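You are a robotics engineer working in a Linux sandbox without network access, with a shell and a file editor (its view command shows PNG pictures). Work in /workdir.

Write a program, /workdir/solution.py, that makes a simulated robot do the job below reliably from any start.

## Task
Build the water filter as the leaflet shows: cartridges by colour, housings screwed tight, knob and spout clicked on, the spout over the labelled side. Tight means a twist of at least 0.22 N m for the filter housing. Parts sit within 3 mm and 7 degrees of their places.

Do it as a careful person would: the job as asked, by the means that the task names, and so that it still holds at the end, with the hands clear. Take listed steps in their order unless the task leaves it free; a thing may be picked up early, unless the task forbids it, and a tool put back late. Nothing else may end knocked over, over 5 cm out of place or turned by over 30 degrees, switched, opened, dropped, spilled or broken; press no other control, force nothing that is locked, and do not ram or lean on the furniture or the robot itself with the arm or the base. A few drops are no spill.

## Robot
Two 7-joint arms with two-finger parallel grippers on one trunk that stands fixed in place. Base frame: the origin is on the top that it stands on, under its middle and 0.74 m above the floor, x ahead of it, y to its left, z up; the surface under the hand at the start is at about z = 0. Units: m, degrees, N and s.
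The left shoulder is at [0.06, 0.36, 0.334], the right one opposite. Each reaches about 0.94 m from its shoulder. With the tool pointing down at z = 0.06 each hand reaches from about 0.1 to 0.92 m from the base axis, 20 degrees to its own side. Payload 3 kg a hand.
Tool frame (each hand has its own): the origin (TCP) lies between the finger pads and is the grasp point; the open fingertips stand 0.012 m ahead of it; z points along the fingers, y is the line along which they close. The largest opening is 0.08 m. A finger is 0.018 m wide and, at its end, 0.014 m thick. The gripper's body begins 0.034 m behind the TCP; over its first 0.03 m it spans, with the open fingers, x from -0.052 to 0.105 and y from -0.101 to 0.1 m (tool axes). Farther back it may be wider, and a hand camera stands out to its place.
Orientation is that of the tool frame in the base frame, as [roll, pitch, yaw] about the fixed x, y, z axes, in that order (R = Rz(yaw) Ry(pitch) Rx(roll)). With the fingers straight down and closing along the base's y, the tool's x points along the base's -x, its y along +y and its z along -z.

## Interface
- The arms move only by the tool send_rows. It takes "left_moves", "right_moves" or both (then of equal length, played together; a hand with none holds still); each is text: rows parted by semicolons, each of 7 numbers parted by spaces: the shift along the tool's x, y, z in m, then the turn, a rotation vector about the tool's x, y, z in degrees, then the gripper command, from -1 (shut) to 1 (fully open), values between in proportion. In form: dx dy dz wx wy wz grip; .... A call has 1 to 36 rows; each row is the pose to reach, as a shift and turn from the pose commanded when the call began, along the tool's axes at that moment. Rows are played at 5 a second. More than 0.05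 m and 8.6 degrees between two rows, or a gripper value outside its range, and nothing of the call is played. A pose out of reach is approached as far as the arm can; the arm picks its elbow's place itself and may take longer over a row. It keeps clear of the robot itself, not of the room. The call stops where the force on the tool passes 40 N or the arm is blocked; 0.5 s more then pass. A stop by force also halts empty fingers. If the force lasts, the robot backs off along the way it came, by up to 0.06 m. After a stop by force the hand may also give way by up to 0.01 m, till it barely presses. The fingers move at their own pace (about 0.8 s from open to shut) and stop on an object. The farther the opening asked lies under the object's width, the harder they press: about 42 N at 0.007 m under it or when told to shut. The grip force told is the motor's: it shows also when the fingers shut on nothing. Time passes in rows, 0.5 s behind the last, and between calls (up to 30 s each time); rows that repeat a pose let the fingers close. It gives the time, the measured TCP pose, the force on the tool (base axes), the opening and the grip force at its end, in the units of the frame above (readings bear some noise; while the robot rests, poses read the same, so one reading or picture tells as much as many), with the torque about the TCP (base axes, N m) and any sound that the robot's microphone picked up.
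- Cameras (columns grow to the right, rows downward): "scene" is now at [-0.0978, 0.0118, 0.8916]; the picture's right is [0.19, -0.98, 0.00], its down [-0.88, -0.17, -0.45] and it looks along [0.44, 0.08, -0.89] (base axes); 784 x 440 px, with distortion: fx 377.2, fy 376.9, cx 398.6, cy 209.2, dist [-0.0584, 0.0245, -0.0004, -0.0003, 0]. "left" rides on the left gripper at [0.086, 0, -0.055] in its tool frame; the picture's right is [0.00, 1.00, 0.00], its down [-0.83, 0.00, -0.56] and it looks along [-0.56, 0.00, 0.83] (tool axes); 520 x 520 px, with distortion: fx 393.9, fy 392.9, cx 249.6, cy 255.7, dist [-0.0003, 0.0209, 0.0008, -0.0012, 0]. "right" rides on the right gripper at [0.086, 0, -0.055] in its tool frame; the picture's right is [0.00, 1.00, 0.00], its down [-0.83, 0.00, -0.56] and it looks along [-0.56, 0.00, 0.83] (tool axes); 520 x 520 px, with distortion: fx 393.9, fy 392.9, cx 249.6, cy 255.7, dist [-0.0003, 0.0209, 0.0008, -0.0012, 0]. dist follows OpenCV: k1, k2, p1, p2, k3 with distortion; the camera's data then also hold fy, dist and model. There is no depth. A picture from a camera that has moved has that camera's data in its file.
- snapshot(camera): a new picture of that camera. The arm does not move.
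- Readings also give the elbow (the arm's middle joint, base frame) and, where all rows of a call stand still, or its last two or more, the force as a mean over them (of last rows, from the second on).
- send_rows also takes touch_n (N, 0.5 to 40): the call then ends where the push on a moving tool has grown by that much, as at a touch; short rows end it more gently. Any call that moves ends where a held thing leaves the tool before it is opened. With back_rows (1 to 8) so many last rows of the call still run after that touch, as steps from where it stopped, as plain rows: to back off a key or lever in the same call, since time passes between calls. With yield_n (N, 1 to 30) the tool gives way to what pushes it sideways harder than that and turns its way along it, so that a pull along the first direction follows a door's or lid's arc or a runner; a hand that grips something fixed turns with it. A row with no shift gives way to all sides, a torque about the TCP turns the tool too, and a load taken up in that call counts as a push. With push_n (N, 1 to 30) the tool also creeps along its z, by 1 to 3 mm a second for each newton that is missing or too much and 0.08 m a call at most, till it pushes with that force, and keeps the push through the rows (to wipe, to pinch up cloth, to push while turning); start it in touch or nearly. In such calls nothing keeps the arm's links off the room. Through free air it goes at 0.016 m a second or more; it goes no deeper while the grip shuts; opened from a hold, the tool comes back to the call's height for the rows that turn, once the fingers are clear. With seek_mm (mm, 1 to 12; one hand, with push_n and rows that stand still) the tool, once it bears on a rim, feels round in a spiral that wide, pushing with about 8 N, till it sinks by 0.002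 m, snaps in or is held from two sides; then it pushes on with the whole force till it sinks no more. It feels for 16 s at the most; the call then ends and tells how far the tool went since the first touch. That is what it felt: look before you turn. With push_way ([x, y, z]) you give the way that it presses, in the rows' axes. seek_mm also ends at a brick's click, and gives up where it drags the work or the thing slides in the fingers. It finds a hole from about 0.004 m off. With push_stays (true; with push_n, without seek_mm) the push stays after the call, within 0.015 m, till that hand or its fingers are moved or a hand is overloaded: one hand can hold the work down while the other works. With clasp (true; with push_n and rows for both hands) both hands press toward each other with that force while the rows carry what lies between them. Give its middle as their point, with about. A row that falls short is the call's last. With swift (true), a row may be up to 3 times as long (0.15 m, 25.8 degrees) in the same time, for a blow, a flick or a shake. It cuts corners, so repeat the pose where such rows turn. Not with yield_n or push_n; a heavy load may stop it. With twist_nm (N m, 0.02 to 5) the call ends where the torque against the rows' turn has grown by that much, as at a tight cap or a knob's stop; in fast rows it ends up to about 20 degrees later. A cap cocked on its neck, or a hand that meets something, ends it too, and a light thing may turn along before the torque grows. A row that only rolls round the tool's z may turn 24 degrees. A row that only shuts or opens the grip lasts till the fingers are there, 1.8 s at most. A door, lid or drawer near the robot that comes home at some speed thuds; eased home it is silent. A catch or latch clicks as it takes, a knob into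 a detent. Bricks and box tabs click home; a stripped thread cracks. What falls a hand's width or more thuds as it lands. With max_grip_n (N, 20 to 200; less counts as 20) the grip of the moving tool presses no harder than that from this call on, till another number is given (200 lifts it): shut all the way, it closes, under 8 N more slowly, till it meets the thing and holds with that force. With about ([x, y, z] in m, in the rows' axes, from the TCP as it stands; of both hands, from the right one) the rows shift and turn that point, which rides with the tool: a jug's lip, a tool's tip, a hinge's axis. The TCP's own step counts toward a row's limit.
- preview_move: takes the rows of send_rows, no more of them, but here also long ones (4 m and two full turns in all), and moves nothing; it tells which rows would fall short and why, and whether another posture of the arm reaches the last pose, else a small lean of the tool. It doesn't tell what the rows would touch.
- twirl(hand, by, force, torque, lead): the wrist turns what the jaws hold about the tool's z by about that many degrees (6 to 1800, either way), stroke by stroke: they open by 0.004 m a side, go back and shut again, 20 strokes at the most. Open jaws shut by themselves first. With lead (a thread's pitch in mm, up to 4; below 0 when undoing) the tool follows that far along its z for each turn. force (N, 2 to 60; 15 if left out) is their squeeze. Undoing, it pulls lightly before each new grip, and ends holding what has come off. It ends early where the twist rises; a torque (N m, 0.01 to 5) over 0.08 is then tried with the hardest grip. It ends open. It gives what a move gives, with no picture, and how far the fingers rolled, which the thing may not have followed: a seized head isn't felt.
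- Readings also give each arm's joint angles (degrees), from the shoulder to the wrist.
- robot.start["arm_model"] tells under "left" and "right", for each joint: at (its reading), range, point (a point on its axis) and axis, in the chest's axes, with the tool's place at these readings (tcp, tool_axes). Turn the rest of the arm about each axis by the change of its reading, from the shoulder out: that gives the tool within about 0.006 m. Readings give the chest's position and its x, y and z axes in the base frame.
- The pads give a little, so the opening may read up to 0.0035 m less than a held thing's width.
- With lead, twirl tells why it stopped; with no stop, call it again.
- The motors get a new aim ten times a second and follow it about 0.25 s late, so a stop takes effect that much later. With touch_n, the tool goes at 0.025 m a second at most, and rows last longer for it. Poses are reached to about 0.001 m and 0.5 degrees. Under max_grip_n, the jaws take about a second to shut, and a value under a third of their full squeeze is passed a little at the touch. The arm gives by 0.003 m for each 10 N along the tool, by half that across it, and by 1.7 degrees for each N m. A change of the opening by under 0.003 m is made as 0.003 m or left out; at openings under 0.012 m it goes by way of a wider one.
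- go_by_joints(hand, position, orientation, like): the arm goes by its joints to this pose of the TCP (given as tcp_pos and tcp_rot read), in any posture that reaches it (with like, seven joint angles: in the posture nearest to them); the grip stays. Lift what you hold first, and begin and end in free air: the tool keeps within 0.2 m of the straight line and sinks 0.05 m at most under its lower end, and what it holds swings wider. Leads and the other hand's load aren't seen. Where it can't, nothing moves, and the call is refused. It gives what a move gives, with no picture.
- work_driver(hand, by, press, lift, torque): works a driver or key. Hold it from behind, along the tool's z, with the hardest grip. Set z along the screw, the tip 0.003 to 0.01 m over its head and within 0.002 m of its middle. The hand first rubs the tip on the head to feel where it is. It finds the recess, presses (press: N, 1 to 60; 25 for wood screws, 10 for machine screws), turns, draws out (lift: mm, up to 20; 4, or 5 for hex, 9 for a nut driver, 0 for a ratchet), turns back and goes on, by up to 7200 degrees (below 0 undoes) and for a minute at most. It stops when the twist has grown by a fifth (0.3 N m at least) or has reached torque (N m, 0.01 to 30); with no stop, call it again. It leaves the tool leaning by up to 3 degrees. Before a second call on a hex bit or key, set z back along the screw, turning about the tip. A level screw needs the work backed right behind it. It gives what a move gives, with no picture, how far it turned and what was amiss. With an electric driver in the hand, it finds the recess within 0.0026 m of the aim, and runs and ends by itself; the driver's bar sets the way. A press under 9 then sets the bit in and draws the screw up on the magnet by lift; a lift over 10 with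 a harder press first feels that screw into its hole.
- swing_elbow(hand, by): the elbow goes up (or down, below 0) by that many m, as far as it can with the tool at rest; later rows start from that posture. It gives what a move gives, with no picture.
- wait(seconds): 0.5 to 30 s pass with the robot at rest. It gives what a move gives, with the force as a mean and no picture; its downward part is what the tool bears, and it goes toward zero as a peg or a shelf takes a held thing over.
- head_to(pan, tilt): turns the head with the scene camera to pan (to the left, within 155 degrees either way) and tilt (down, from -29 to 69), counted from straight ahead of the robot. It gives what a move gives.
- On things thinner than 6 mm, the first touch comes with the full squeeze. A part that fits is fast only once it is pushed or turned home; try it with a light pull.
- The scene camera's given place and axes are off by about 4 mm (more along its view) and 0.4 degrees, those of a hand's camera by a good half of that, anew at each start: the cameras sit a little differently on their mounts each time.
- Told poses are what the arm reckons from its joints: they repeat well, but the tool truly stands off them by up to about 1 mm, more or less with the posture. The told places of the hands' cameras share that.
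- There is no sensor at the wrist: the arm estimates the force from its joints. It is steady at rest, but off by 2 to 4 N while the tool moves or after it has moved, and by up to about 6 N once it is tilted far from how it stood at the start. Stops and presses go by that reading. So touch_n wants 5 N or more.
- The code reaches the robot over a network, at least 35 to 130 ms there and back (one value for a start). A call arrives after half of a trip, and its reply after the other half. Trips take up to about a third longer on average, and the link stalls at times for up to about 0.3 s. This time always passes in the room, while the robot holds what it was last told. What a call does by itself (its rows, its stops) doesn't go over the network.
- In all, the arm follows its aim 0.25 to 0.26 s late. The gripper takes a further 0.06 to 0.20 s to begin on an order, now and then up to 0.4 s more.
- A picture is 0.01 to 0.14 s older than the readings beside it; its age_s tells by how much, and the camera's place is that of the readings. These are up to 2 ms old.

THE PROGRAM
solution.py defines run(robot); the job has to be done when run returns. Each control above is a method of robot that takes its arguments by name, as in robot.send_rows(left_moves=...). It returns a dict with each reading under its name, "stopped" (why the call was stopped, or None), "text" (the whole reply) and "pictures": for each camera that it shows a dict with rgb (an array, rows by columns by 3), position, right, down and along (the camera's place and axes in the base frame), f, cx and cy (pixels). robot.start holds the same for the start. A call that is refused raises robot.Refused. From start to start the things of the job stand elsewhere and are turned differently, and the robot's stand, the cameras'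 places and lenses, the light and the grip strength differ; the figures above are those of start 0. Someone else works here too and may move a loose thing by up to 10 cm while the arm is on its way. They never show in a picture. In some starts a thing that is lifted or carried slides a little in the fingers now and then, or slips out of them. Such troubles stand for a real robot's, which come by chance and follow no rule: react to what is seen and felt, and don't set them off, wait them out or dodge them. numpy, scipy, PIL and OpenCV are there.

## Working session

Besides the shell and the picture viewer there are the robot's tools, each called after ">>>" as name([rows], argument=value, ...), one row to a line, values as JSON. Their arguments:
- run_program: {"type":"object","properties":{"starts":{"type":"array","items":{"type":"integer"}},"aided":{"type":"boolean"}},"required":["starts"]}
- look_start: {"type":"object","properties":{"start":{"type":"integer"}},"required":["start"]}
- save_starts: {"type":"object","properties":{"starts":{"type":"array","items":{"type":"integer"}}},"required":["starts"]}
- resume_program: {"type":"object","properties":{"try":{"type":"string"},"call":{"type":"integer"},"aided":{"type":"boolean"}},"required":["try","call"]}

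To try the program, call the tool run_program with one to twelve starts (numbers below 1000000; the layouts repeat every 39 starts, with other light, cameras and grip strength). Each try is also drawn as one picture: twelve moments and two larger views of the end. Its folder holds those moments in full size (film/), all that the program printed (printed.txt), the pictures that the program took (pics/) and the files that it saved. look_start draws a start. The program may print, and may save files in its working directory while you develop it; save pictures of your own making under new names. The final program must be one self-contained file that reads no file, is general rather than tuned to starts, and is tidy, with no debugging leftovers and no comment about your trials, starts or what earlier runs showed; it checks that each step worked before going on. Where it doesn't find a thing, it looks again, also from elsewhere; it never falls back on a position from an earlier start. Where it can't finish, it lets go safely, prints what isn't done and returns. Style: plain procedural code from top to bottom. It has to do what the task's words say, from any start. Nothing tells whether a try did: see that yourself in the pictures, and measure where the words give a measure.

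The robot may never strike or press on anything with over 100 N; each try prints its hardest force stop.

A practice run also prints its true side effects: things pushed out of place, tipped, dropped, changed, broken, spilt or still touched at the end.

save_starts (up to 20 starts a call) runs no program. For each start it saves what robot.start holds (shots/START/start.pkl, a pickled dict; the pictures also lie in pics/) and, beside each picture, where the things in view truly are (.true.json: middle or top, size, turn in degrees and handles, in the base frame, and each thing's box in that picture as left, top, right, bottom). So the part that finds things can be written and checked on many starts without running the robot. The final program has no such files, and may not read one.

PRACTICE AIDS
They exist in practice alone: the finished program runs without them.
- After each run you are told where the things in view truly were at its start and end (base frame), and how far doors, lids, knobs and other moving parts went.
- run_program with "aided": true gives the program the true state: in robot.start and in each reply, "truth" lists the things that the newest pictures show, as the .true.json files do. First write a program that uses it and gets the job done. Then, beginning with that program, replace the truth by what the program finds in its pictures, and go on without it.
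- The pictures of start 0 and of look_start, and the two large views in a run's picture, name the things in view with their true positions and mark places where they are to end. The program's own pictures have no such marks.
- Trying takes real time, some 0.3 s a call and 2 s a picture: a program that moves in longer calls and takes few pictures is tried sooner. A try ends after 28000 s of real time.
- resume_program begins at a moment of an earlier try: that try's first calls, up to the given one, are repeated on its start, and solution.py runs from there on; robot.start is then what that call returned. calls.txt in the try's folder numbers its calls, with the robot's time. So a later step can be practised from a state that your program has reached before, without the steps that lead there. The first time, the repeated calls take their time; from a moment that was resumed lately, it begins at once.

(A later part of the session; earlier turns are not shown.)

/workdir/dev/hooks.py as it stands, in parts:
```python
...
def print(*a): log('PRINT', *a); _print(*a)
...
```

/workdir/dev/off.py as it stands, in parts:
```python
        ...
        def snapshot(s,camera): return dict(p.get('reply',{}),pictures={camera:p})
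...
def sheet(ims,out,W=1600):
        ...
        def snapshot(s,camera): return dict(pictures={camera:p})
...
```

View /workdir/view/a.png

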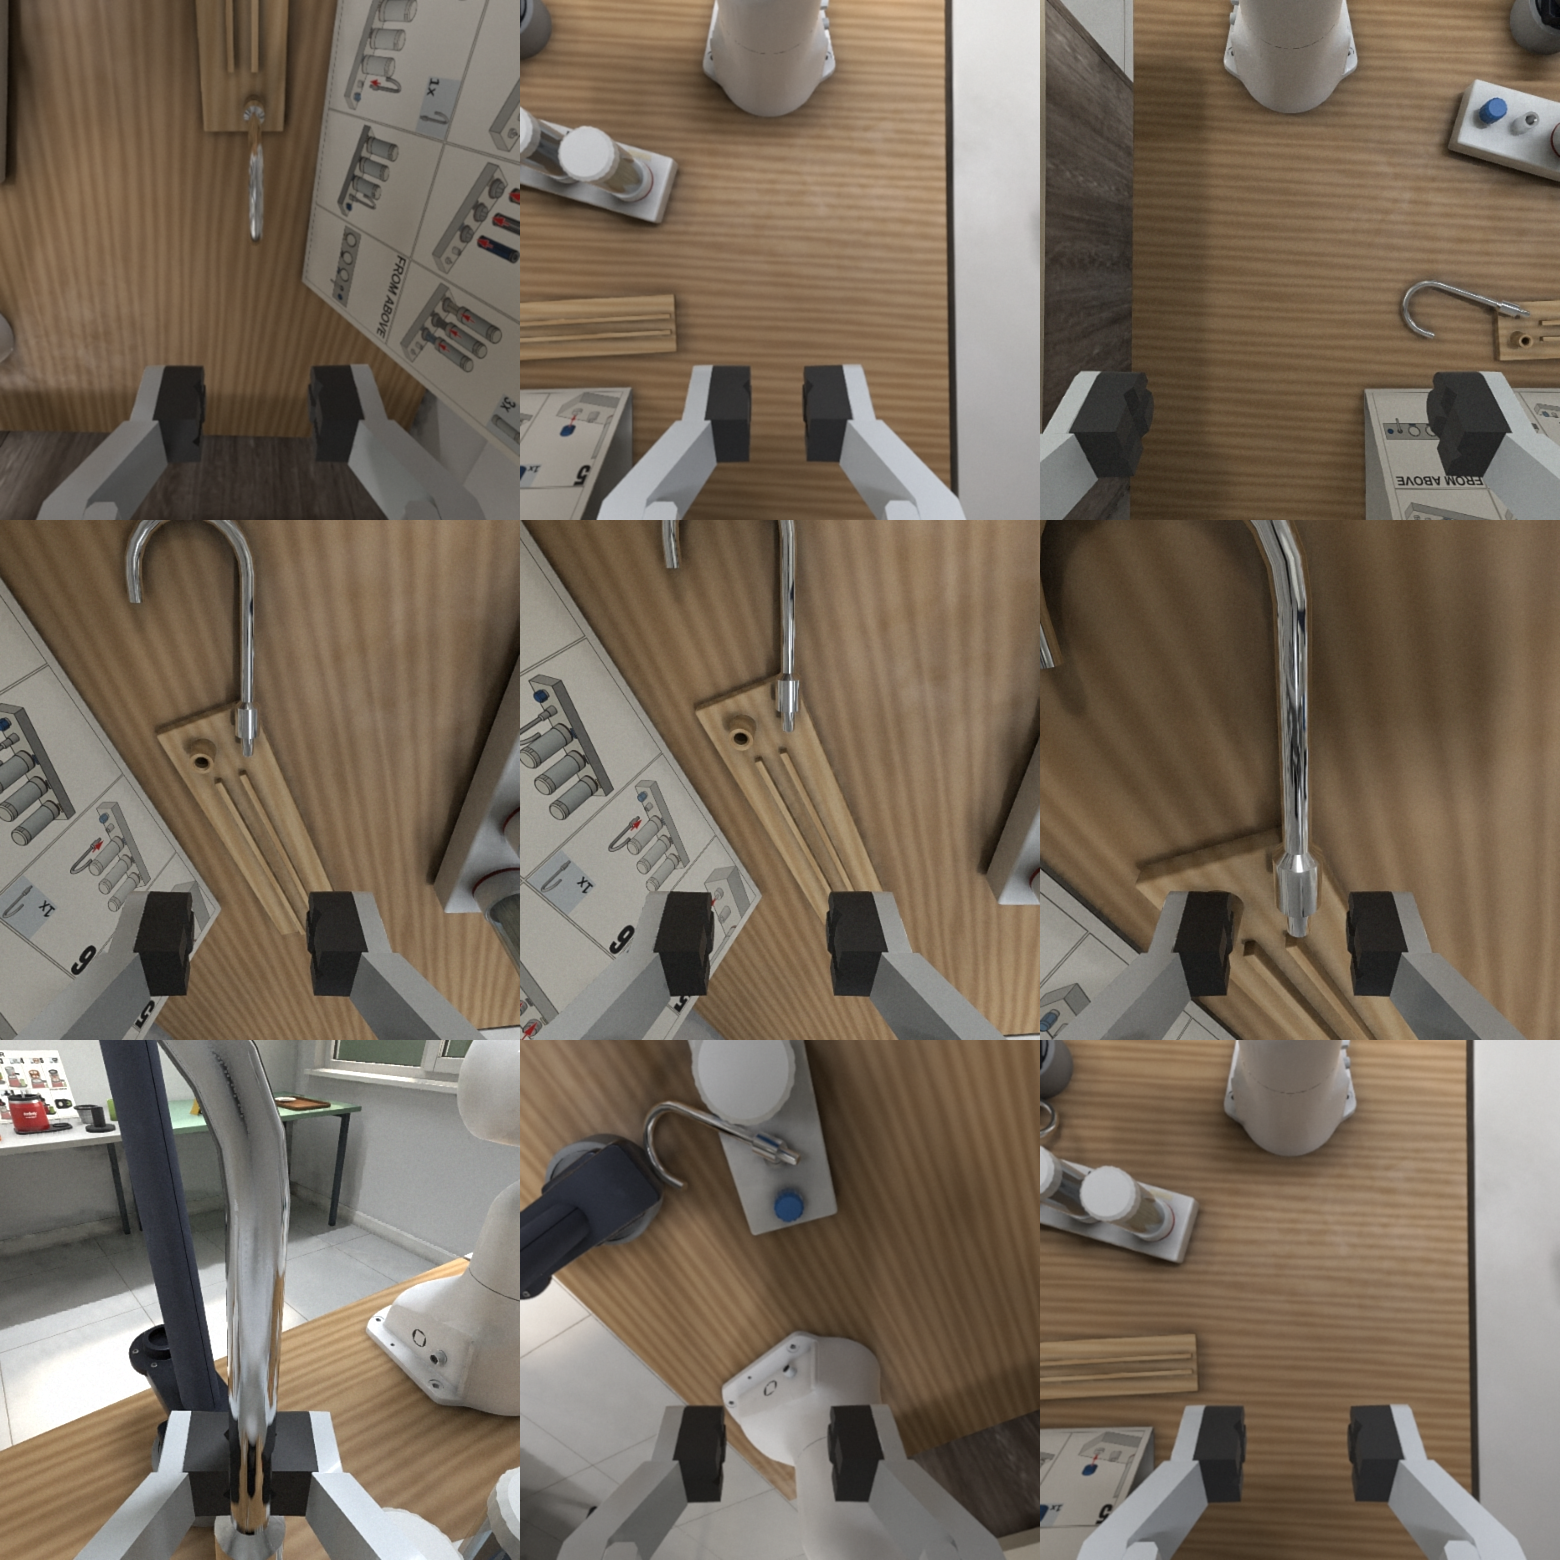

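```bash
cd /workdir; sed -n 640,660p runs/031_start208/calls.txt; cat > solution.py <<'E'
def run(robot):
    s = robot.start
    print(s['text'][:900])
    r = robot.snapshot(camera='right')
    r = robot.snapshot(camera='scene')
    for t in r['truth']:
        if 'spout' in t['name'] or 'base' in t['name']: print(t)
E
```

```text
640 1174.7 s snapshot
641 1175.7 s send_rows
642 1178.3 s send_rows
643 1179.2 s send_rows
644 1180.3 s send_rows
645 1183.1 s send_rows
646 1185.7 s go_by_joints
647 1187.2 s go_by_joints
648 1187.5 s snapshot
649 1188.4 s send_rows
650 1190.7 s send_rows
651 1192.7 s send_rows
652 1210.2 s send_rows
653 1211.3 s send_rows
654 1212.5 s send_rows
655 1214.3 s send_rows
656 1216.7 s send_rows
657 1218.9 s send_rows
658 1222.3 s go_by_joints
659 1223.8 s go_by_joints
660 1225.3 s go_by_joints
```

>>> resume_program(try="031_start208", call=652, aided=true)

```text
start 208: the program ran to its end; ended at 1210 s after 2 calls; force stops 0; side effects: wf spout is still touched; picture: runs/033_start208/film.png
truly, at the start (base frame, m): filter base middle [0.193, 0.046, 0.032], turned -106.0 degrees; sealing ring middle [0.428, 0.187, 0.023], turned -87.0 degrees; sediment cartridge middle [0.3, 0.308, 0.056], turned 86.0 degrees; sealing ring middle [0.432, 0.1, 0.023], turned -87.0 degrees; carbon cartridge middle [0.273, 0.458, 0.056], turned 1.0 degrees; sealing ring middle [0.436, 0.013, 0.023], turned -87.0 degrees; mineral cartridge middle [0.344, 0.195, 0.056], turned -32.0 degrees; filter housing middle [0.184, -0.229, 0.028], turned 140.0 degrees; filter housing middle [0.293, -0.255, 0.028], turned 80.0 degrees; filter housing middle [0.42, -0.242, 0.028], turned -41.0 degrees; valve knob middle [0.538, 0.23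, 0.01], turned 76.0 degrees; filter spout middle [0.451, -0.084, 0.095], turned 3.0 degrees; filter leaflet middle [0.615, -0.046, 0.133], turned -90.0 degrees; ribbed parts board middle [0.433, 0.077, 0.016], turned -87.0 degrees
truly, at the end (base frame, m): filter base middle [0.192, 0.045, 0.032], turned -107.0 degrees; sealing ring middle [0.23, 0.176, 0.039], turned -80.0 degrees; sediment cartridge middle [0.231, 0.175, 0.093], turned 65.0 degrees; sealing ring middle [0.181, 0.011, 0.04], turned -34.0 degrees; carbon cartridge middle [0.206, 0.093, 0.093], turned -135.0 degrees; mineral cartridge middle [0.182, 0.011, 0.093], turned -79.0 degrees; filter housing middle [0.182, 0.012, 0.107], turned 43.0 degrees; filter housing middle [0.206, 0.093, 0.107], turned 97.0 degrees; filter housing middle [0.23, 0.175, 0.107], turned -173.0 degrees; valve knob middle [0.148, -0.1, 0.055], turned -31.0 degrees; filter spout middle [0.145, -0.085, 0.124], turned -29.0 degrees; ribbed parts board middle [0.433, 0.077, 0.016], turned -87.0 degrees; filter leaflet middle [0.615, -0.046, 0.133], turned -90.0 degrees
time: 1210.2
left_tcp_pos: [0.4616, 0.576, 0.6375]
left_tcp_rot: [-169.4, 12.6, 169.9]
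left_ft_force: [-0.9, 1.5, 0.9]
left_mean force: [-0.89, 1.44, 0.79]
left_moment: [-0.09, -0.33, -0.24]
left_finger_gap: 0.014
left_grip_force: 0.0
left_joint angles: [22.9, -21.1, -43.8, 89.9, 1.0, 100.0, -30.6]
left_elbow: [0.029, 0.435, 0.6499]
right_tcp_pos: [0.1652, -0.0592, 0.1015]
right_tcp_rot: [-176.9, -89.5, 144.3]
right_ft_force: [1.6, 0.1, -3.1]
right_mean force: [1.0, -0.6, 3.89]
right_moment: [0.03, 0.17, 0.68]
right_finger_gap: 0.0089
right_grip_force: 35.7
right_joint angles: [19.7, 29.9, 12.9, 147.7, 63.0, 85.1, 5.6]
right_elbow: [0.2679, -0.2661, 0.568]
right joints allow a turn about the tool's z of: [110.0, -220.0]
the right tool went since the first touch: [0.0013, -0.0012, -0.0177]
chest position: [-0.0, 0.0, 0.3338]
chest axes: [[1.0, 0.0, 0.0], [0.0, 1.0, 0.0], [0.0, 0.0, 1.0]]

{'name': 'filter base', 'centre': [0.192, 0.045, 0.032], 'size': [0.36, 0.09, 0.064], 'yaw': -107.0, 'tilt': 0, 'foot_top_z': [0.0, 0.064]}
{'name': 'filter spout', 'centre': [0.145, -0.085, 0.124], 'size': [0.018, 0.085, 0.163], 'yaw': -29.0, 'tilt': 13, 'foot_top_z': [0.042, 0.207]}
```

>>> resume_program(try="031_start208", call=650, aided=true)

```text
start 208: the program ran to its end; ended at 1191 s after 2 calls; force stops 0; side effects: wf spout is still touched; picture: runs/034_start208/film.png
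truly, at the start (base frame, m): filter base middle [0.193, 0.046, 0.032], turned -106.0 degrees; sealing ring middle [0.428, 0.187, 0.023], turned -87.0 degrees; sediment cartridge middle [0.3, 0.308, 0.056], turned 86.0 degrees; sealing ring middle [0.432, 0.1, 0.023], turned -87.0 degrees; carbon cartridge middle [0.273, 0.458, 0.056], turned 1.0 degrees; sealing ring middle [0.436, 0.013, 0.023], turned -87.0 degrees; mineral cartridge middle [0.344, 0.195, 0.056], turned -32.0 degrees; filter housing middle [0.184, -0.229, 0.028], turned 140.0 degrees; filter housing middle [0.293, -0.255, 0.028], turned 80.0 degrees; filter housing middle [0.42, -0.242, 0.028], turned -41.0 degrees; valve knob middle [0.538, 0.23, 0.01], turned 76.0 degrees; filter spout middle [0.451, -0.084, 0.095], turned 3.0 degrees; filter leaflet middle [0.615, -0.046, 0.133], turned -90.0 degrees; ribbed parts board middle [0.433, 0.077, 0.016], turned -87.0 degrees
truly, at the end (base frame, m): filter base middle [0.192, 0.045, 0.032], turned -107.0 degrees; sealing ring middle [0.23, 0.176, 0.039], turned -80.0 degrees; sediment cartridge middle [0.231, 0.175, 0.093], turned 65.0 degrees; carbon cartridge middle [0.206, 0.093, 0.093], turned -135.0 degrees; mineral cartridge middle [0.182, 0.011, 0.093], turned -79.0 degrees; filter housing middle [0.182, 0.012, 0.107], turned 43.0 degrees; filter housing middle [0.206, 0.093, 0.107], turned 97.0 degrees; filter housing middle [0.23, 0.175, 0.107], turned -173.0 degrees; valve knob middle [0.148, -0.1, 0.055], turned -31.0 degrees; filter spout middle [0.144, -0.084, 0.159], turned -35.0 degrees; ribbed parts board middle [0.433, 0.077, 0.016], turned -87.0 degrees; filter leaflet middle [0.615, -0.046, 0.133], turned -90.0 degrees
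time: 1190.7
left_tcp_pos: [0.4616, 0.5761, 0.6375]
left_tcp_rot: [-169.4, 12.6, 169.9]
left_ft_force: [-0.9, 1.4, 0.8]
left_moment: [-0.11, -0.35, -0.27]
left_finger_gap: 0.014
left_grip_force: 0.0
left_joint angles: [23.0, -21.1, -43.8, 89.9, 1.0, 100.0, -30.6]
left_elbow: [0.028, 0.435, 0.65]
right_tcp_pos: [0.1642, -0.058, 0.1371]
right_tcp_rot: [46.5, -90.0, -78.3]
right_ft_force: [2.3, -0.7, -3.1]
right_moment: [-0.04, -0.08, 0.73]
right_finger_gap: 0.0089
right_grip_force: 36.2
right_joint angles: [20.1, 23.0, 12.8, 150.2, 63.3, 88.7, 8.9]
right_elbow: [0.2389, -0.2752, 0.5931]
right joints allow a turn about the tool's z of: [110.0, -220.0]
chest position: [-0.0, 0.0, 0.3338]
chest axes: [[1.0, 0.0, 0.0], [0.0, 1.0, 0.0], [0.0, 0.0, 1.0]]
head pan, tilt: [0.0, 63.0]
{'name': 'filter base', 'centre': [0.192, 0.045, 0.032], 'size': [0.36, 0.09, 0.064], 'yaw': -107.0, 'tilt': 0, 'foot_top_z': [0.0, 0.064]}
{'name': 'filter spout', 'centre': [0.144, -0.084, 0.159], 'size': [0.018, 0.085, 0.163], 'yaw': -35.0, 'tilt': 5, 'foot_top_z': [0.076, 0.241]}
```

```bash
cd /workdir; cat runs/034_start208/printed.txt | grep "right_\|spout"; ls runs/033_start208/pics runs/034_start208/pics; python3 - <<'E'
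import sys; sys.path.insert(0,'dev')
from off import *
ims=[]
for r in ('034','033'):
    f=sorted(glob.glob(f'runs/{r}_start208/pics/*right.png'))[-1]; ims.append(cv2.imread(f))
    f=sorted(glob.glob(f'runs/{r}_start208/pics/*scene.png'))[-1]; ims.append(cv2.resize(cv2.imread(f)[190:360,330:560],None,fx=3,fy=3,interpolation=cv2.INTER_CUBIC))
sheet(ims,'view/a.png',1220)
E
```

```text
right_tcp_pos: [0.1642, -0.058, 0.1371]
right_tcp_rot: [46.5, -90.0, -78.3]
right_ft_force: [2.3, -0.7, -3.1]
right_moment: [-0.04, -0.08, 0.73]
right_finger_gap: 0.0089
right_grip_force: 36.2
right_joint angles: [20.1, 23.0, 12.8, 150.2, 63.3, 88.7, 8.9]
right_elbow: [0.2389, -0.2752, 0.5931]
{'name': 'filter spout', 'centre': [0.144, -0.084, 0.159], 'size': [0.018, 0.085, 0.163], 'yaw': -35.0, 'tilt': 5, 'foot_top_z': [0.076, 0.241]}
runs/033_start208/pics:
709_right.json
709_right.png
710_scene.json
710_scene.png

runs/034_start208/pics:
707_right.json
707_right.png
708_scene.json
708_scene.png
```

View /workdir/view/a.png

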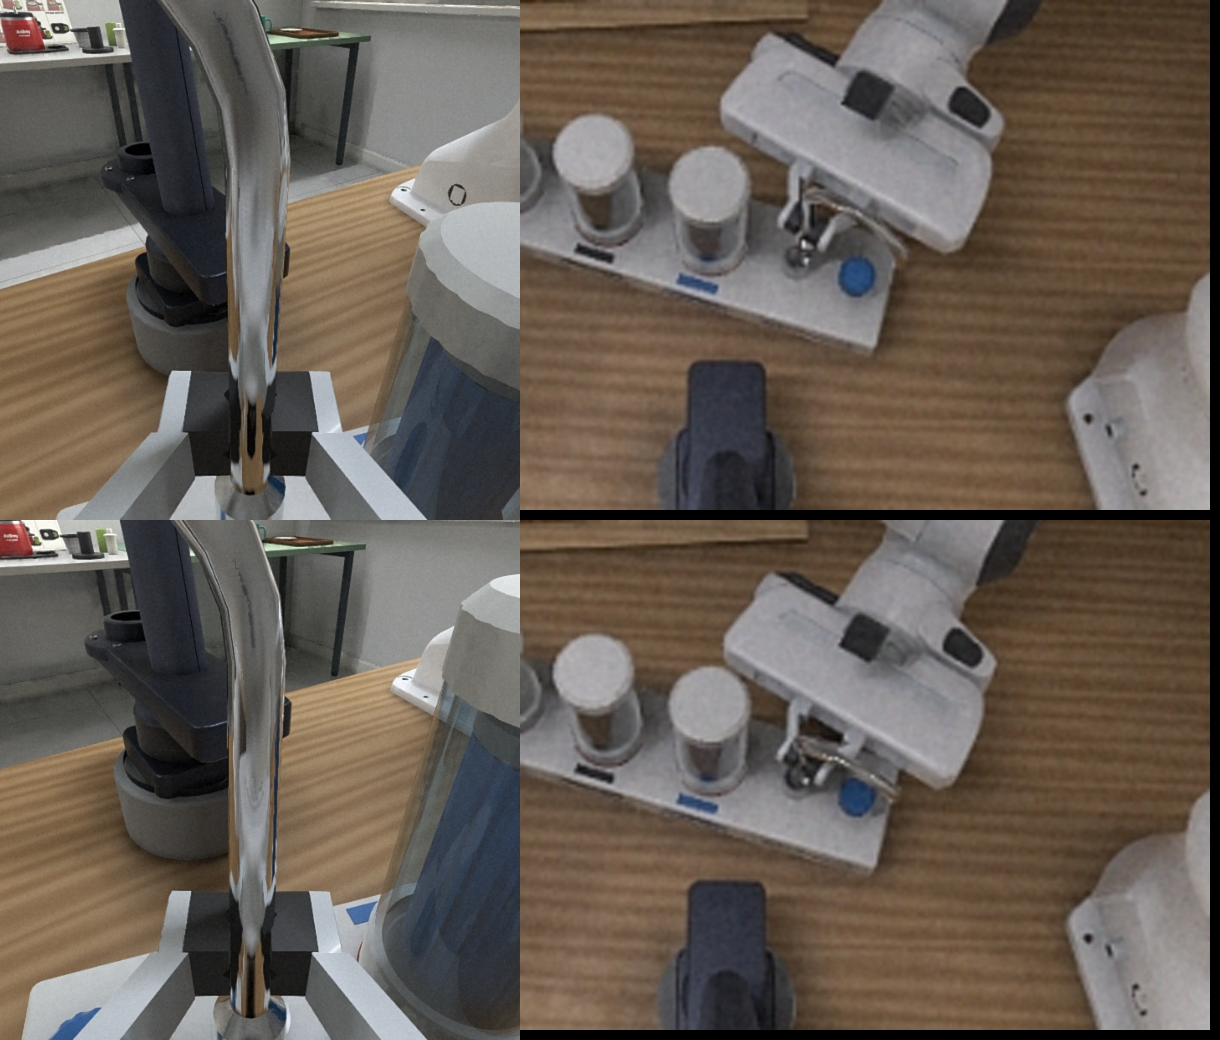

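```bash
cd /workdir; ls runs/031_start203/pics | grep png | head -70 | tr '\n' ' '; echo; awk '{printf "%s:%s:%s ", $1,$2,substr($4,1,2)}' runs/031_start203/calls.txt | cut -c1-3000; echo; grep -n "spout" runs/030_start109/log.txt | tail -12 | cut -c1-200
```

```text
000_left.png 000_right.png 000_scene.png 007_left.png 008_right.png 009_scene.png 013_left.png 016_left.png 019_left.png 021_left.png 027_right.png 029_right.png 032_right.png 034_right.png 038_left.png 039_right.png 040_scene.png 045_left.png 049_left.png 057_left.png 061_left.png 070_left.png 071_right.png 072_scene.png 075_left.png 078_left.png 082_right.png 084_right.png 089_left.png 092_left.png 104_right.png 107_right.png 111_right.png 119_right.png 122_right.png 130_right.png 133_right.png 148_right.png 153_left.png 157_left.png 160_left.png 168_left.png 171_left.png 181_right.png 184_right.png 187_right.png 195_right.png 198_right.png 209_left.png 213_left.png 220_left.png 223_left.png 234_right.png 238_right.png 250_left.png 251_right.png 252_scene.png 255_left.png 257_left.png 260_right.png 262_right.png 266_right.png 270_right.png 273_right.png 276_right.png 280_right.png 283_right.png 286_right.png 289_right.png 292_right.png 
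1:1.6:se 2:2.8:se 3:3.9:he 4:5.7:go 5:7.6:go 6:7.8:sn 7:8.1:sn 8:8.4:sn 9:25.0:go 10:29.0:go 11:29.3:sn 12:31.6:go 13:31.9:sn 14:36.8:go 15:37.1:sn 16:39.5:go 17:39.8:sn 18:42.6:go 19:45.2:go 20:47.8:go 21:48.0:sn 22:50.6:go 23:50.9:sn 24:57.1:go 25:57.5:sn 26:59.5:go 27:59.8:sn 28:62.8:go 29:64.8:go 30:65.1:sn 31:65.3:sn 32:65.7:sn 33:70.0:se 34:72.0:go 35:74.5:go 36:74.8:sn 37:75.7:se 38:78.2:se 39:78.5:sn 40:79.4:se 41:82.0:se 42:82.7:se 43:83.9:se 44:86.5:se 45:88.7:go 46:88.9:sn 47:90.1:se 48:92.6:se 49:92.9:sn 50:94.0:se 51:94.8:se 52:95.8:se 53:97.9:se 54:100.5:go 55:102.5:go 56:102.8:sn 57:103.0:sn 58:103.3:sn 59:107.2:go 60:108.7:go 61:109.0:sn 62:110.9:go 63:111.1:sn 64:114.1:go 65:116.3:go 66:116.6:sn 67:118.7:go 68:119.1:sn 69:152.1:go 70:153.8:go 71:155.5:go 72:155.7:sn 73:156.8:se 74:159.4:se 75:159.7:sn 76:160.7:se 77:161.5:se 78:162.3:se 79:163.7:se 80:166.1:se 81:168.8:go 82:170.4:go 83:172.2:go 84:173.9:go 85:174.2:sn 86:176.9:se 87:178.9:go 88:179.2:sn 89:180.0:se 90:182.6:se 91:182.8:sn 92:183.7:se 93:186.3:se 94:187.1:se 95:188.9:se 96:191.5:se 97:193.7:go 98:193.9:sn 99:195.0:se 100:197.4:se 101:197.6:sn 102:198.7:se 103:199.6:se 104:200.4:se 105:201.4:se 106:203.5:se 107:204.6:go 108:204.8:sn 109:207.6:se 110:208.8:go 111:209.0:sn 112:210.0:se 113:212.6:se 114:214.9:se 115:216.5:se 116:217.5:se 117:219.0:se 118:220.0:se 119:221.0:se 120:221.7:se 121:223.1:se 122:225.5:se 123:226.2:go 124:226.5:sn 125:230.3:se 126:232.7:go 127:234.2:go 128:236.5:go 129:236.8:sn 130:238.0:se 131:239.0:go 132:239.3:sn 133:240.2:se 134:242.8:se 135:243.0:sn 136:244.0:se 137:246.6:se 138:247.4:se 139:248.5:se 140:251.1:se 141:252.9:go 142:253.1:sn 143:254.2:se 144:256.8:se 145:257.0:sn 146:258.1:se 147:258.8:se 148:259.6:se 149:260.6:se 150:262.8:se 151:265.7:go 152:267.9:go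 153:270.1:go 154:270.4:sn 155:273.5:se 156:276.0:go 157:276.3:sn 158:277.1:se 159:279.9:se 160:280.2:sn 161:281.1:se 162:283.6:se 163:284.4:se 164:286.1:se 165:288.8:se 166:292.0:go 167:292.3:sn 168:293.4:se 169:296.0:se 170:296.2:sn 171:297.5:se 172:299.4:se 173:301.1:se 174:302.1:se 175:304.5:se 176:306.2:se 177:308.7:go 178:310.4:go 179:312.6:go 180:312.9:sn 181:313.8:se 182:316.5:se 183:316.8:sn 184:317.7:se 185:320.3:se 186:321.0:se 187:322.2:se 188:325.0:se 189:328.2:go 190:328.4:sn 191:329.7:se 192:332.2:se 193:332.5:sn 194:333.7:se 195:335.6:se 196:337.4:se 197:338.4:se 198:340.8:se 199:343.0:se 200:345.8:go 201:348.1:go 202:350.5:go 203:350.7:sn 204:351.6:se 205:354.3:se 206:354.6:sn 207:355.5:se 208:358.1:se 209:359.1:se 210:360.2:se 211:361.7:se 212:362.7:se 213:364.7:se 214:366.6:go 215:368.6:go 216:370.2:go 217:370.4:sn 218:370.7:sn 219:371.0:sn 220:374.9:go 221:376.6:go 222:376.8:sn 223:378.9:go 224:379.2:sn 225:382.1:go 226:384.5:go 227:384.7:sn 228:386.7:go 229:387.0:sn 230:405.2:go 231:407.8:go 232:408.1:sn 233:413.1:se 234:414.5:go 235:417.1:go 236:417.3:sn 237:419.8:se 238:421.3:go 239:421.6:sn 240:423.3:se 241:424.5:go 242:424.8:sn 243:427.7:se 244:429.4:

29:8 t7 fit spout | 0.62 err[4.9 -2.6 -1.9] yaw -101.4/-7.0 tilt 3.2/3
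46:32 t65 fit spout | 0.61 err[3.1 -0.7 -2.0] yaw -100.2/-7.0 tilt 3.4/3
254:445 t691 SITE right spout cost 0.81 lean 0   [ 0.4304 -0.026   0.0125] [ -69.   30.  118.  129.  -29.   65. -196.] 0.0 0.0
256:449 t698 fit spout | 0.47 err[3.8 1.8 -2.2] yaw -98.9/-7.0 tilt 4.2/3
258:454 t706 grip right spout z 0.1498 F [0.0, 0.5, 2.0] M [0.14, 0.28, -0.02] gap 0.0096 27.6
259:457 t711 SITE right spout cost 0.41 lean 0   [0.2093 0.1204 0.042 ] [ 69.  -8.   4. 125.   1.  63.  57.] 0.0 0.0
260:463 t722 hold spout 0.67 0.31 err[-1.6 1.9 -1.3] yaw 15.2/101.0 tilt 1.7/2 change [ 0.1 -0.7  0.   1.3 -1.4 -0. ]
262:466 t726 hold spout 0.78 0.16 err[-0.9 2.0 -1.6] yaw 15.1/101.0 tilt 0.2/1 change [ 0.  -0.   0.   0.1 -0.2  0. ]
264:468 t729 over spout true offset [1.5 -2.0 33.5] tilt 1 yaw 101.0
269:475 t740 fitted spout true offset [1.5 -2.0 -0.5] tilt 0 yaw 101.0
```

```bash
cd /workdir; python3 - <<'E'
import sys; sys.path.insert(0,'dev')
from off import *
ims=[cv2.imread(f'runs/031_start203/pics/{n}.png') for n in ('049_left','057_left','061_left','070_left','089_left','092_left')]
sheet([cv2.resize(i,None,fx=0.8,fy=0.8,interpolation=cv2.INTER_AREA) for i in ims],'view/a.png',1248)
E
cat > solution.py <<'E'
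def run(robot):
    print(robot.start['text'][:1500])
    r = robot.snapshot(camera='left')
    r = robot.snapshot(camera='scene')
E
```

```text
(no output)
```

View /workdir/view/a.png

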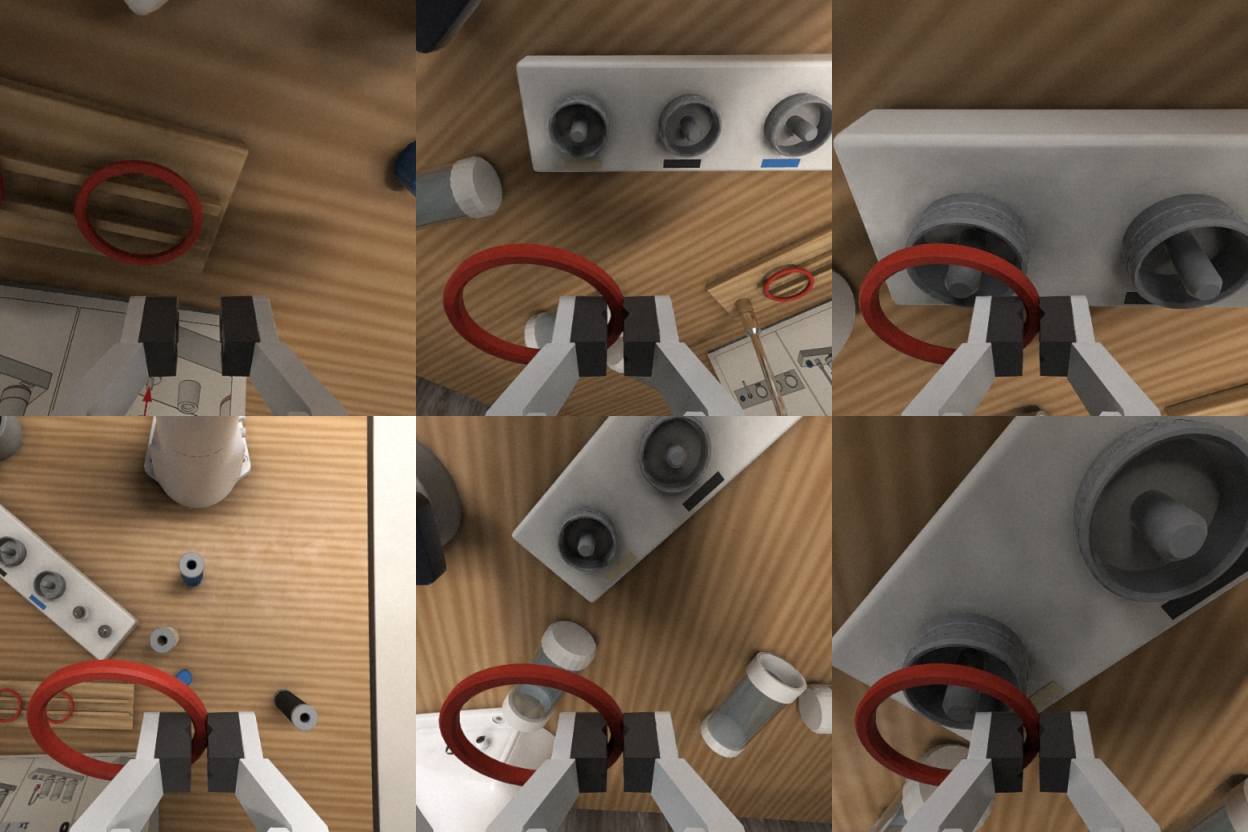

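>>> resume_program(try="031_start203", call=52)

```text
start 203: the program ran to its end; ended at 96 s after 2 calls; force stops 1, the hardest at 40 N; side effects: wf base is still touched; wf seal0 is still touched; picture: runs/035_start203/film.png
truly, at the start (base frame, m): filter base middle [0.251, 0.091, 0.032], turned 49.0 degrees; sealing ring middle [0.481, 0.206, 0.023], turned -92.0 degrees; sediment cartridge middle [0.362, 0.308, 0.056], turned 48.0 degrees; sealing ring middle [0.478, 0.119, 0.023], turned -92.0 degrees; carbon cartridge middle [0.474, 0.51, 0.056], turned 154.0 degrees; sealing ring middle [0.474, 0.032, 0.023], turned -92.0 degrees; mineral cartridge middle [0.255, 0.35, 0.056], turned -122.0 degrees; filter housing middle [0.356, -0.208, 0.028], turned -106.0 degrees; filter housing middle [0.122, -0.178, 0.028], turned -29.0 degrees; filter housing middle [0.494, -0.194, 0.028], turned -172.0 degrees; valve knob middle [0.433, 0.334, 0.01], turned -6.0 degrees; filter spout middle [0.481, -0.066, 0.095], turned -2.0 degrees; filter leaflet middle [0.661, 0.078, 0.133], turned -89.0 degrees; ribbed parts board middle [0.477, 0.096, 0.016], turned -92.0 degrees
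truly, at the end (base frame, m): filter base middle [0.251, 0.091, 0.032], turned 49.0 degrees; sealing ring middle [0.162, -0.014, 0.064], turned -144.0 degrees; sealing ring middle [0.478, 0.119, 0.023], turned -92.0 degrees; sealing ring middle [0.474, 0.032, 0.023], turned -92.0 degrees; mineral cartridge middle [0.255, 0.35, 0.056], turned -122.0 degrees; filter housing middle [0.356, -0.208, 0.028], turned -106.0 degrees; filter housing middle [0.122, -0.178, 0.028], turned -29.0 degrees; filter housing middle [0.494, -0.194, 0.028], turned -172.0 degrees; filter spout middle [0.481, -0.066, 0.095], turned -2.0 degrees; ribbed parts board middle [0.477, 0.096, 0.016], turned -92.0 degrees; lid middle [0.69, -0.69, 0.283], turned -90.0 degrees
time: 95.8
left_tcp_pos: [0.1787, 0.0052, 0.0735]
left_tcp_rot: [-179.1, -0.3, 139.4]
left_ft_force: [-0.2, -0.1, 3.5]
left_moment: [0.2, -0.04, 0.02]
left_finger_gap: 0.0051
left_grip_force: 17.4
left_joint angles: [61.0, 7.3, 9.6, 160.2, -1.4, 12.5, 31.3]
left_elbow: [0.1068, 0.2481, 0.637]
right_tcp_pos: [0.4613, -0.5765, 0.6369]
right_tcp_rot: [169.3, 12.5, -169.7]
right_ft_force: [-2.1, -0.4, 1.0]
right_moment: [-0.13, -0.06, -0.03]
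right_finger_gap: 0.08
right_grip_force: 0.0
right_joint angles: [23.2, -21.1, -44.1, 89.8, 1.0, 100.2, -30.9]
right_elbow: [0.029, -0.436, 0.65]
left joints allow a turn about the tool's z of: [290.0, -130.0]
chest position: [-0.0001, -0.0, 0.3339]
chest axes: [[1.0, 0.0, 0.0], [0.0, 1.0, 0.0], [0.0, 0.0, 1.0]]
head pan, tilt: [-0.1, 63.0]
stops so far: 1, the hardest at 40 N
stopped in row 1 (left hand): the force on the tool passed its limit at 40 N (the readings are from after the stop); the commanded pose is now the measured one
```

```bash
cd /workdir; for f in runs/02[68]*/log.txt runs/03[02]*/log.txt; do awk -v f=$f '/SITE/{site=$4" "$5" "$6; n=$1} /left the tool/{print substr(f,6,13), "site:",site, "+"$1-n, $4, substr($0,index($0,"["),60); w=1} /survey \[/{if(w){print "      ->", substr($0,index($0,"survey"),200); w=0}}' $f; done | cut -c1-220
```

```text
026_start58/l site: left beige cartridge +12 send_rows ['stopped in row 4 (left hand): the held thing left the tool
      -> survey [] [('beige cartridge', [0.304, 0.435, 0.0], 0)]
026_start58/l site: left black cartridge +4 send_rows ['stopped in row 10 (left hand): the held thing left the too
      -> survey ['black cartridge'] []
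026_start60/l site: left ring 3 +1 go_by_joints ['heard: thud', 'stopped (left hand): the held thing left th
      -> survey [] [('ring 3', [0.287, -0.027, 0.036], 60)]
026_start64/l site: left ring 3 +10 send_rows ['heard: thud', 'stopped in row 8 (left hand): the held thin
      -> survey [] [('ring 3', [0.446, 0.092, 0.02], 0)]
026_start64/l site: right ring 3 +10 send_rows ['stopped in row 4 (right hand): the held thing left the too
      -> survey [] [('ring 3', [0.445, 0.091, 0.02], 0)]
026_start64/l site: right housing 3 +1 go_by_joints ['heard: thud', 'stopped (right hand): the held thing left t
      -> survey [] [('housing 3', [0.468, -0.231, 0.028], 90)]
028_start80/l site: right ring 1 +10 send_rows ['heard: thud', 'stopped in row 9 (right hand): the held thi
      -> survey [] [('ring 1', [0.385, 0.123, 0.02], 0)]
030_start106/ site: left ring 3 +1 go_by_joints ['heard: thud', 'stopped (left hand): the held thing left th
      -> survey [] [('ring 3', [0.251, 0.109, 0.048], 23)]
030_start106/ site: right blue cartridge +13 send_rows ['stopped in row 7 (right hand): the held thing left the too
      -> survey [] [('blue cartridge', [0.382, 0.332, 0.018], 90)]
030_start106/ site: left blue cartridge +10 send_rows ['heard: thud', 'stopped in row 10 (left hand): the held thi
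      -> survey [] [('blue cartridge', [0.595, 0.357, 0.017], 88)]
030_start106/ site: left blue cartridge +1 go_by_joints ['stopped (left hand): the held thing left the tool; the com
      -> survey [] [('blue cartridge', [0.274, 0.413, 0.018], 90)]
030_start108/ site: left beige cartridge +10 send_rows ['stopped in row 4 (left hand): the held thing left the tool
      -> survey [] [('beige cartridge', [0.293, 0.412, 0.0], 0)]
030_start108/ site: left housing 3 +11 send_rows ['heard: thud', 'stopped in row 8 (left hand): the held thin
      -> survey [] [('housing 3', [0.394, -0.363, 0.028], 90)]
030_start108/ site: left housing 3 +12 send_rows ['heard: thud', 'stopped in row 8 (left hand): the held thin
      -> survey [] [('housing 3', [0.4, -0.344, 0.028], 90)]
030_start108/ site: left housing 3 +12 send_rows ['stopped in row 8 (left hand): the held thing left the tool
      -> survey [] [('housing 3', [0.408, -0.42, 0.029], 90)]
030_start111/ site: right housing 1 +10 send_rows ['stopped in row 6 (right hand): the held thing left the too
      -> survey [] [('housing 1', [0.503, -0.233, 0.129], 179)]
030_start114/ site: left ring 3 +1 go_by_joints ['stopped (left hand): the held thing left the tool; the com
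      -> survey [] [('ring 3', [0.227, 0.011, 0.0], 0)]
030_start114/ site: left black cartridge +1 go_by_joints ['heard: thud', 'stopped (left hand): the held thing left th
      -> survey [] [('black cartridge', [0.444, 0.255, 0.018], 90)]
030_start115/ site: right ring 2 +1 go_by_joints ['heard: thud', 'stopped (right hand): the held thing left t
      -> survey [] [('ring 2', [0.221, 0.043, 0.047], 23)]
030_start115/ site: right ring 3 +10 send_rows ['heard: thud', 'stopped in row 9 (right hand): the held thi
      -> survey [] [('ring 3', [0.375, -0.06, 0.02], 0)]
030_start115/ site: left housing 2 +13 send_rows ['stopped in row 5 (left hand): the held thing left the tool
      -> survey [] [('housing 2', [0.343, -0.497, 0.028], 90)]
030_start115/ site: left housing 2 +7 send_rows ['stopped in row 13 (left hand): the held thing left the too
      -> survey [] [('housing 2', [0.502, 0.349, 0.0], 0)]
032_start203/ site: left ring 1 +11 send_rows ['heard: thud', 'stopped in row 10 (left hand): the held thi
      -> survey [] [('ring 1', [0.481, 0.207, 0.021], 2)]
032_start208/ site: right ring 3 +10 send_rows ['heard: thud', 'stopped in row 10 (right hand): the held th
      -> survey [] [('ring 3', [0.431, 0.101, 0.02], 0)]
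```

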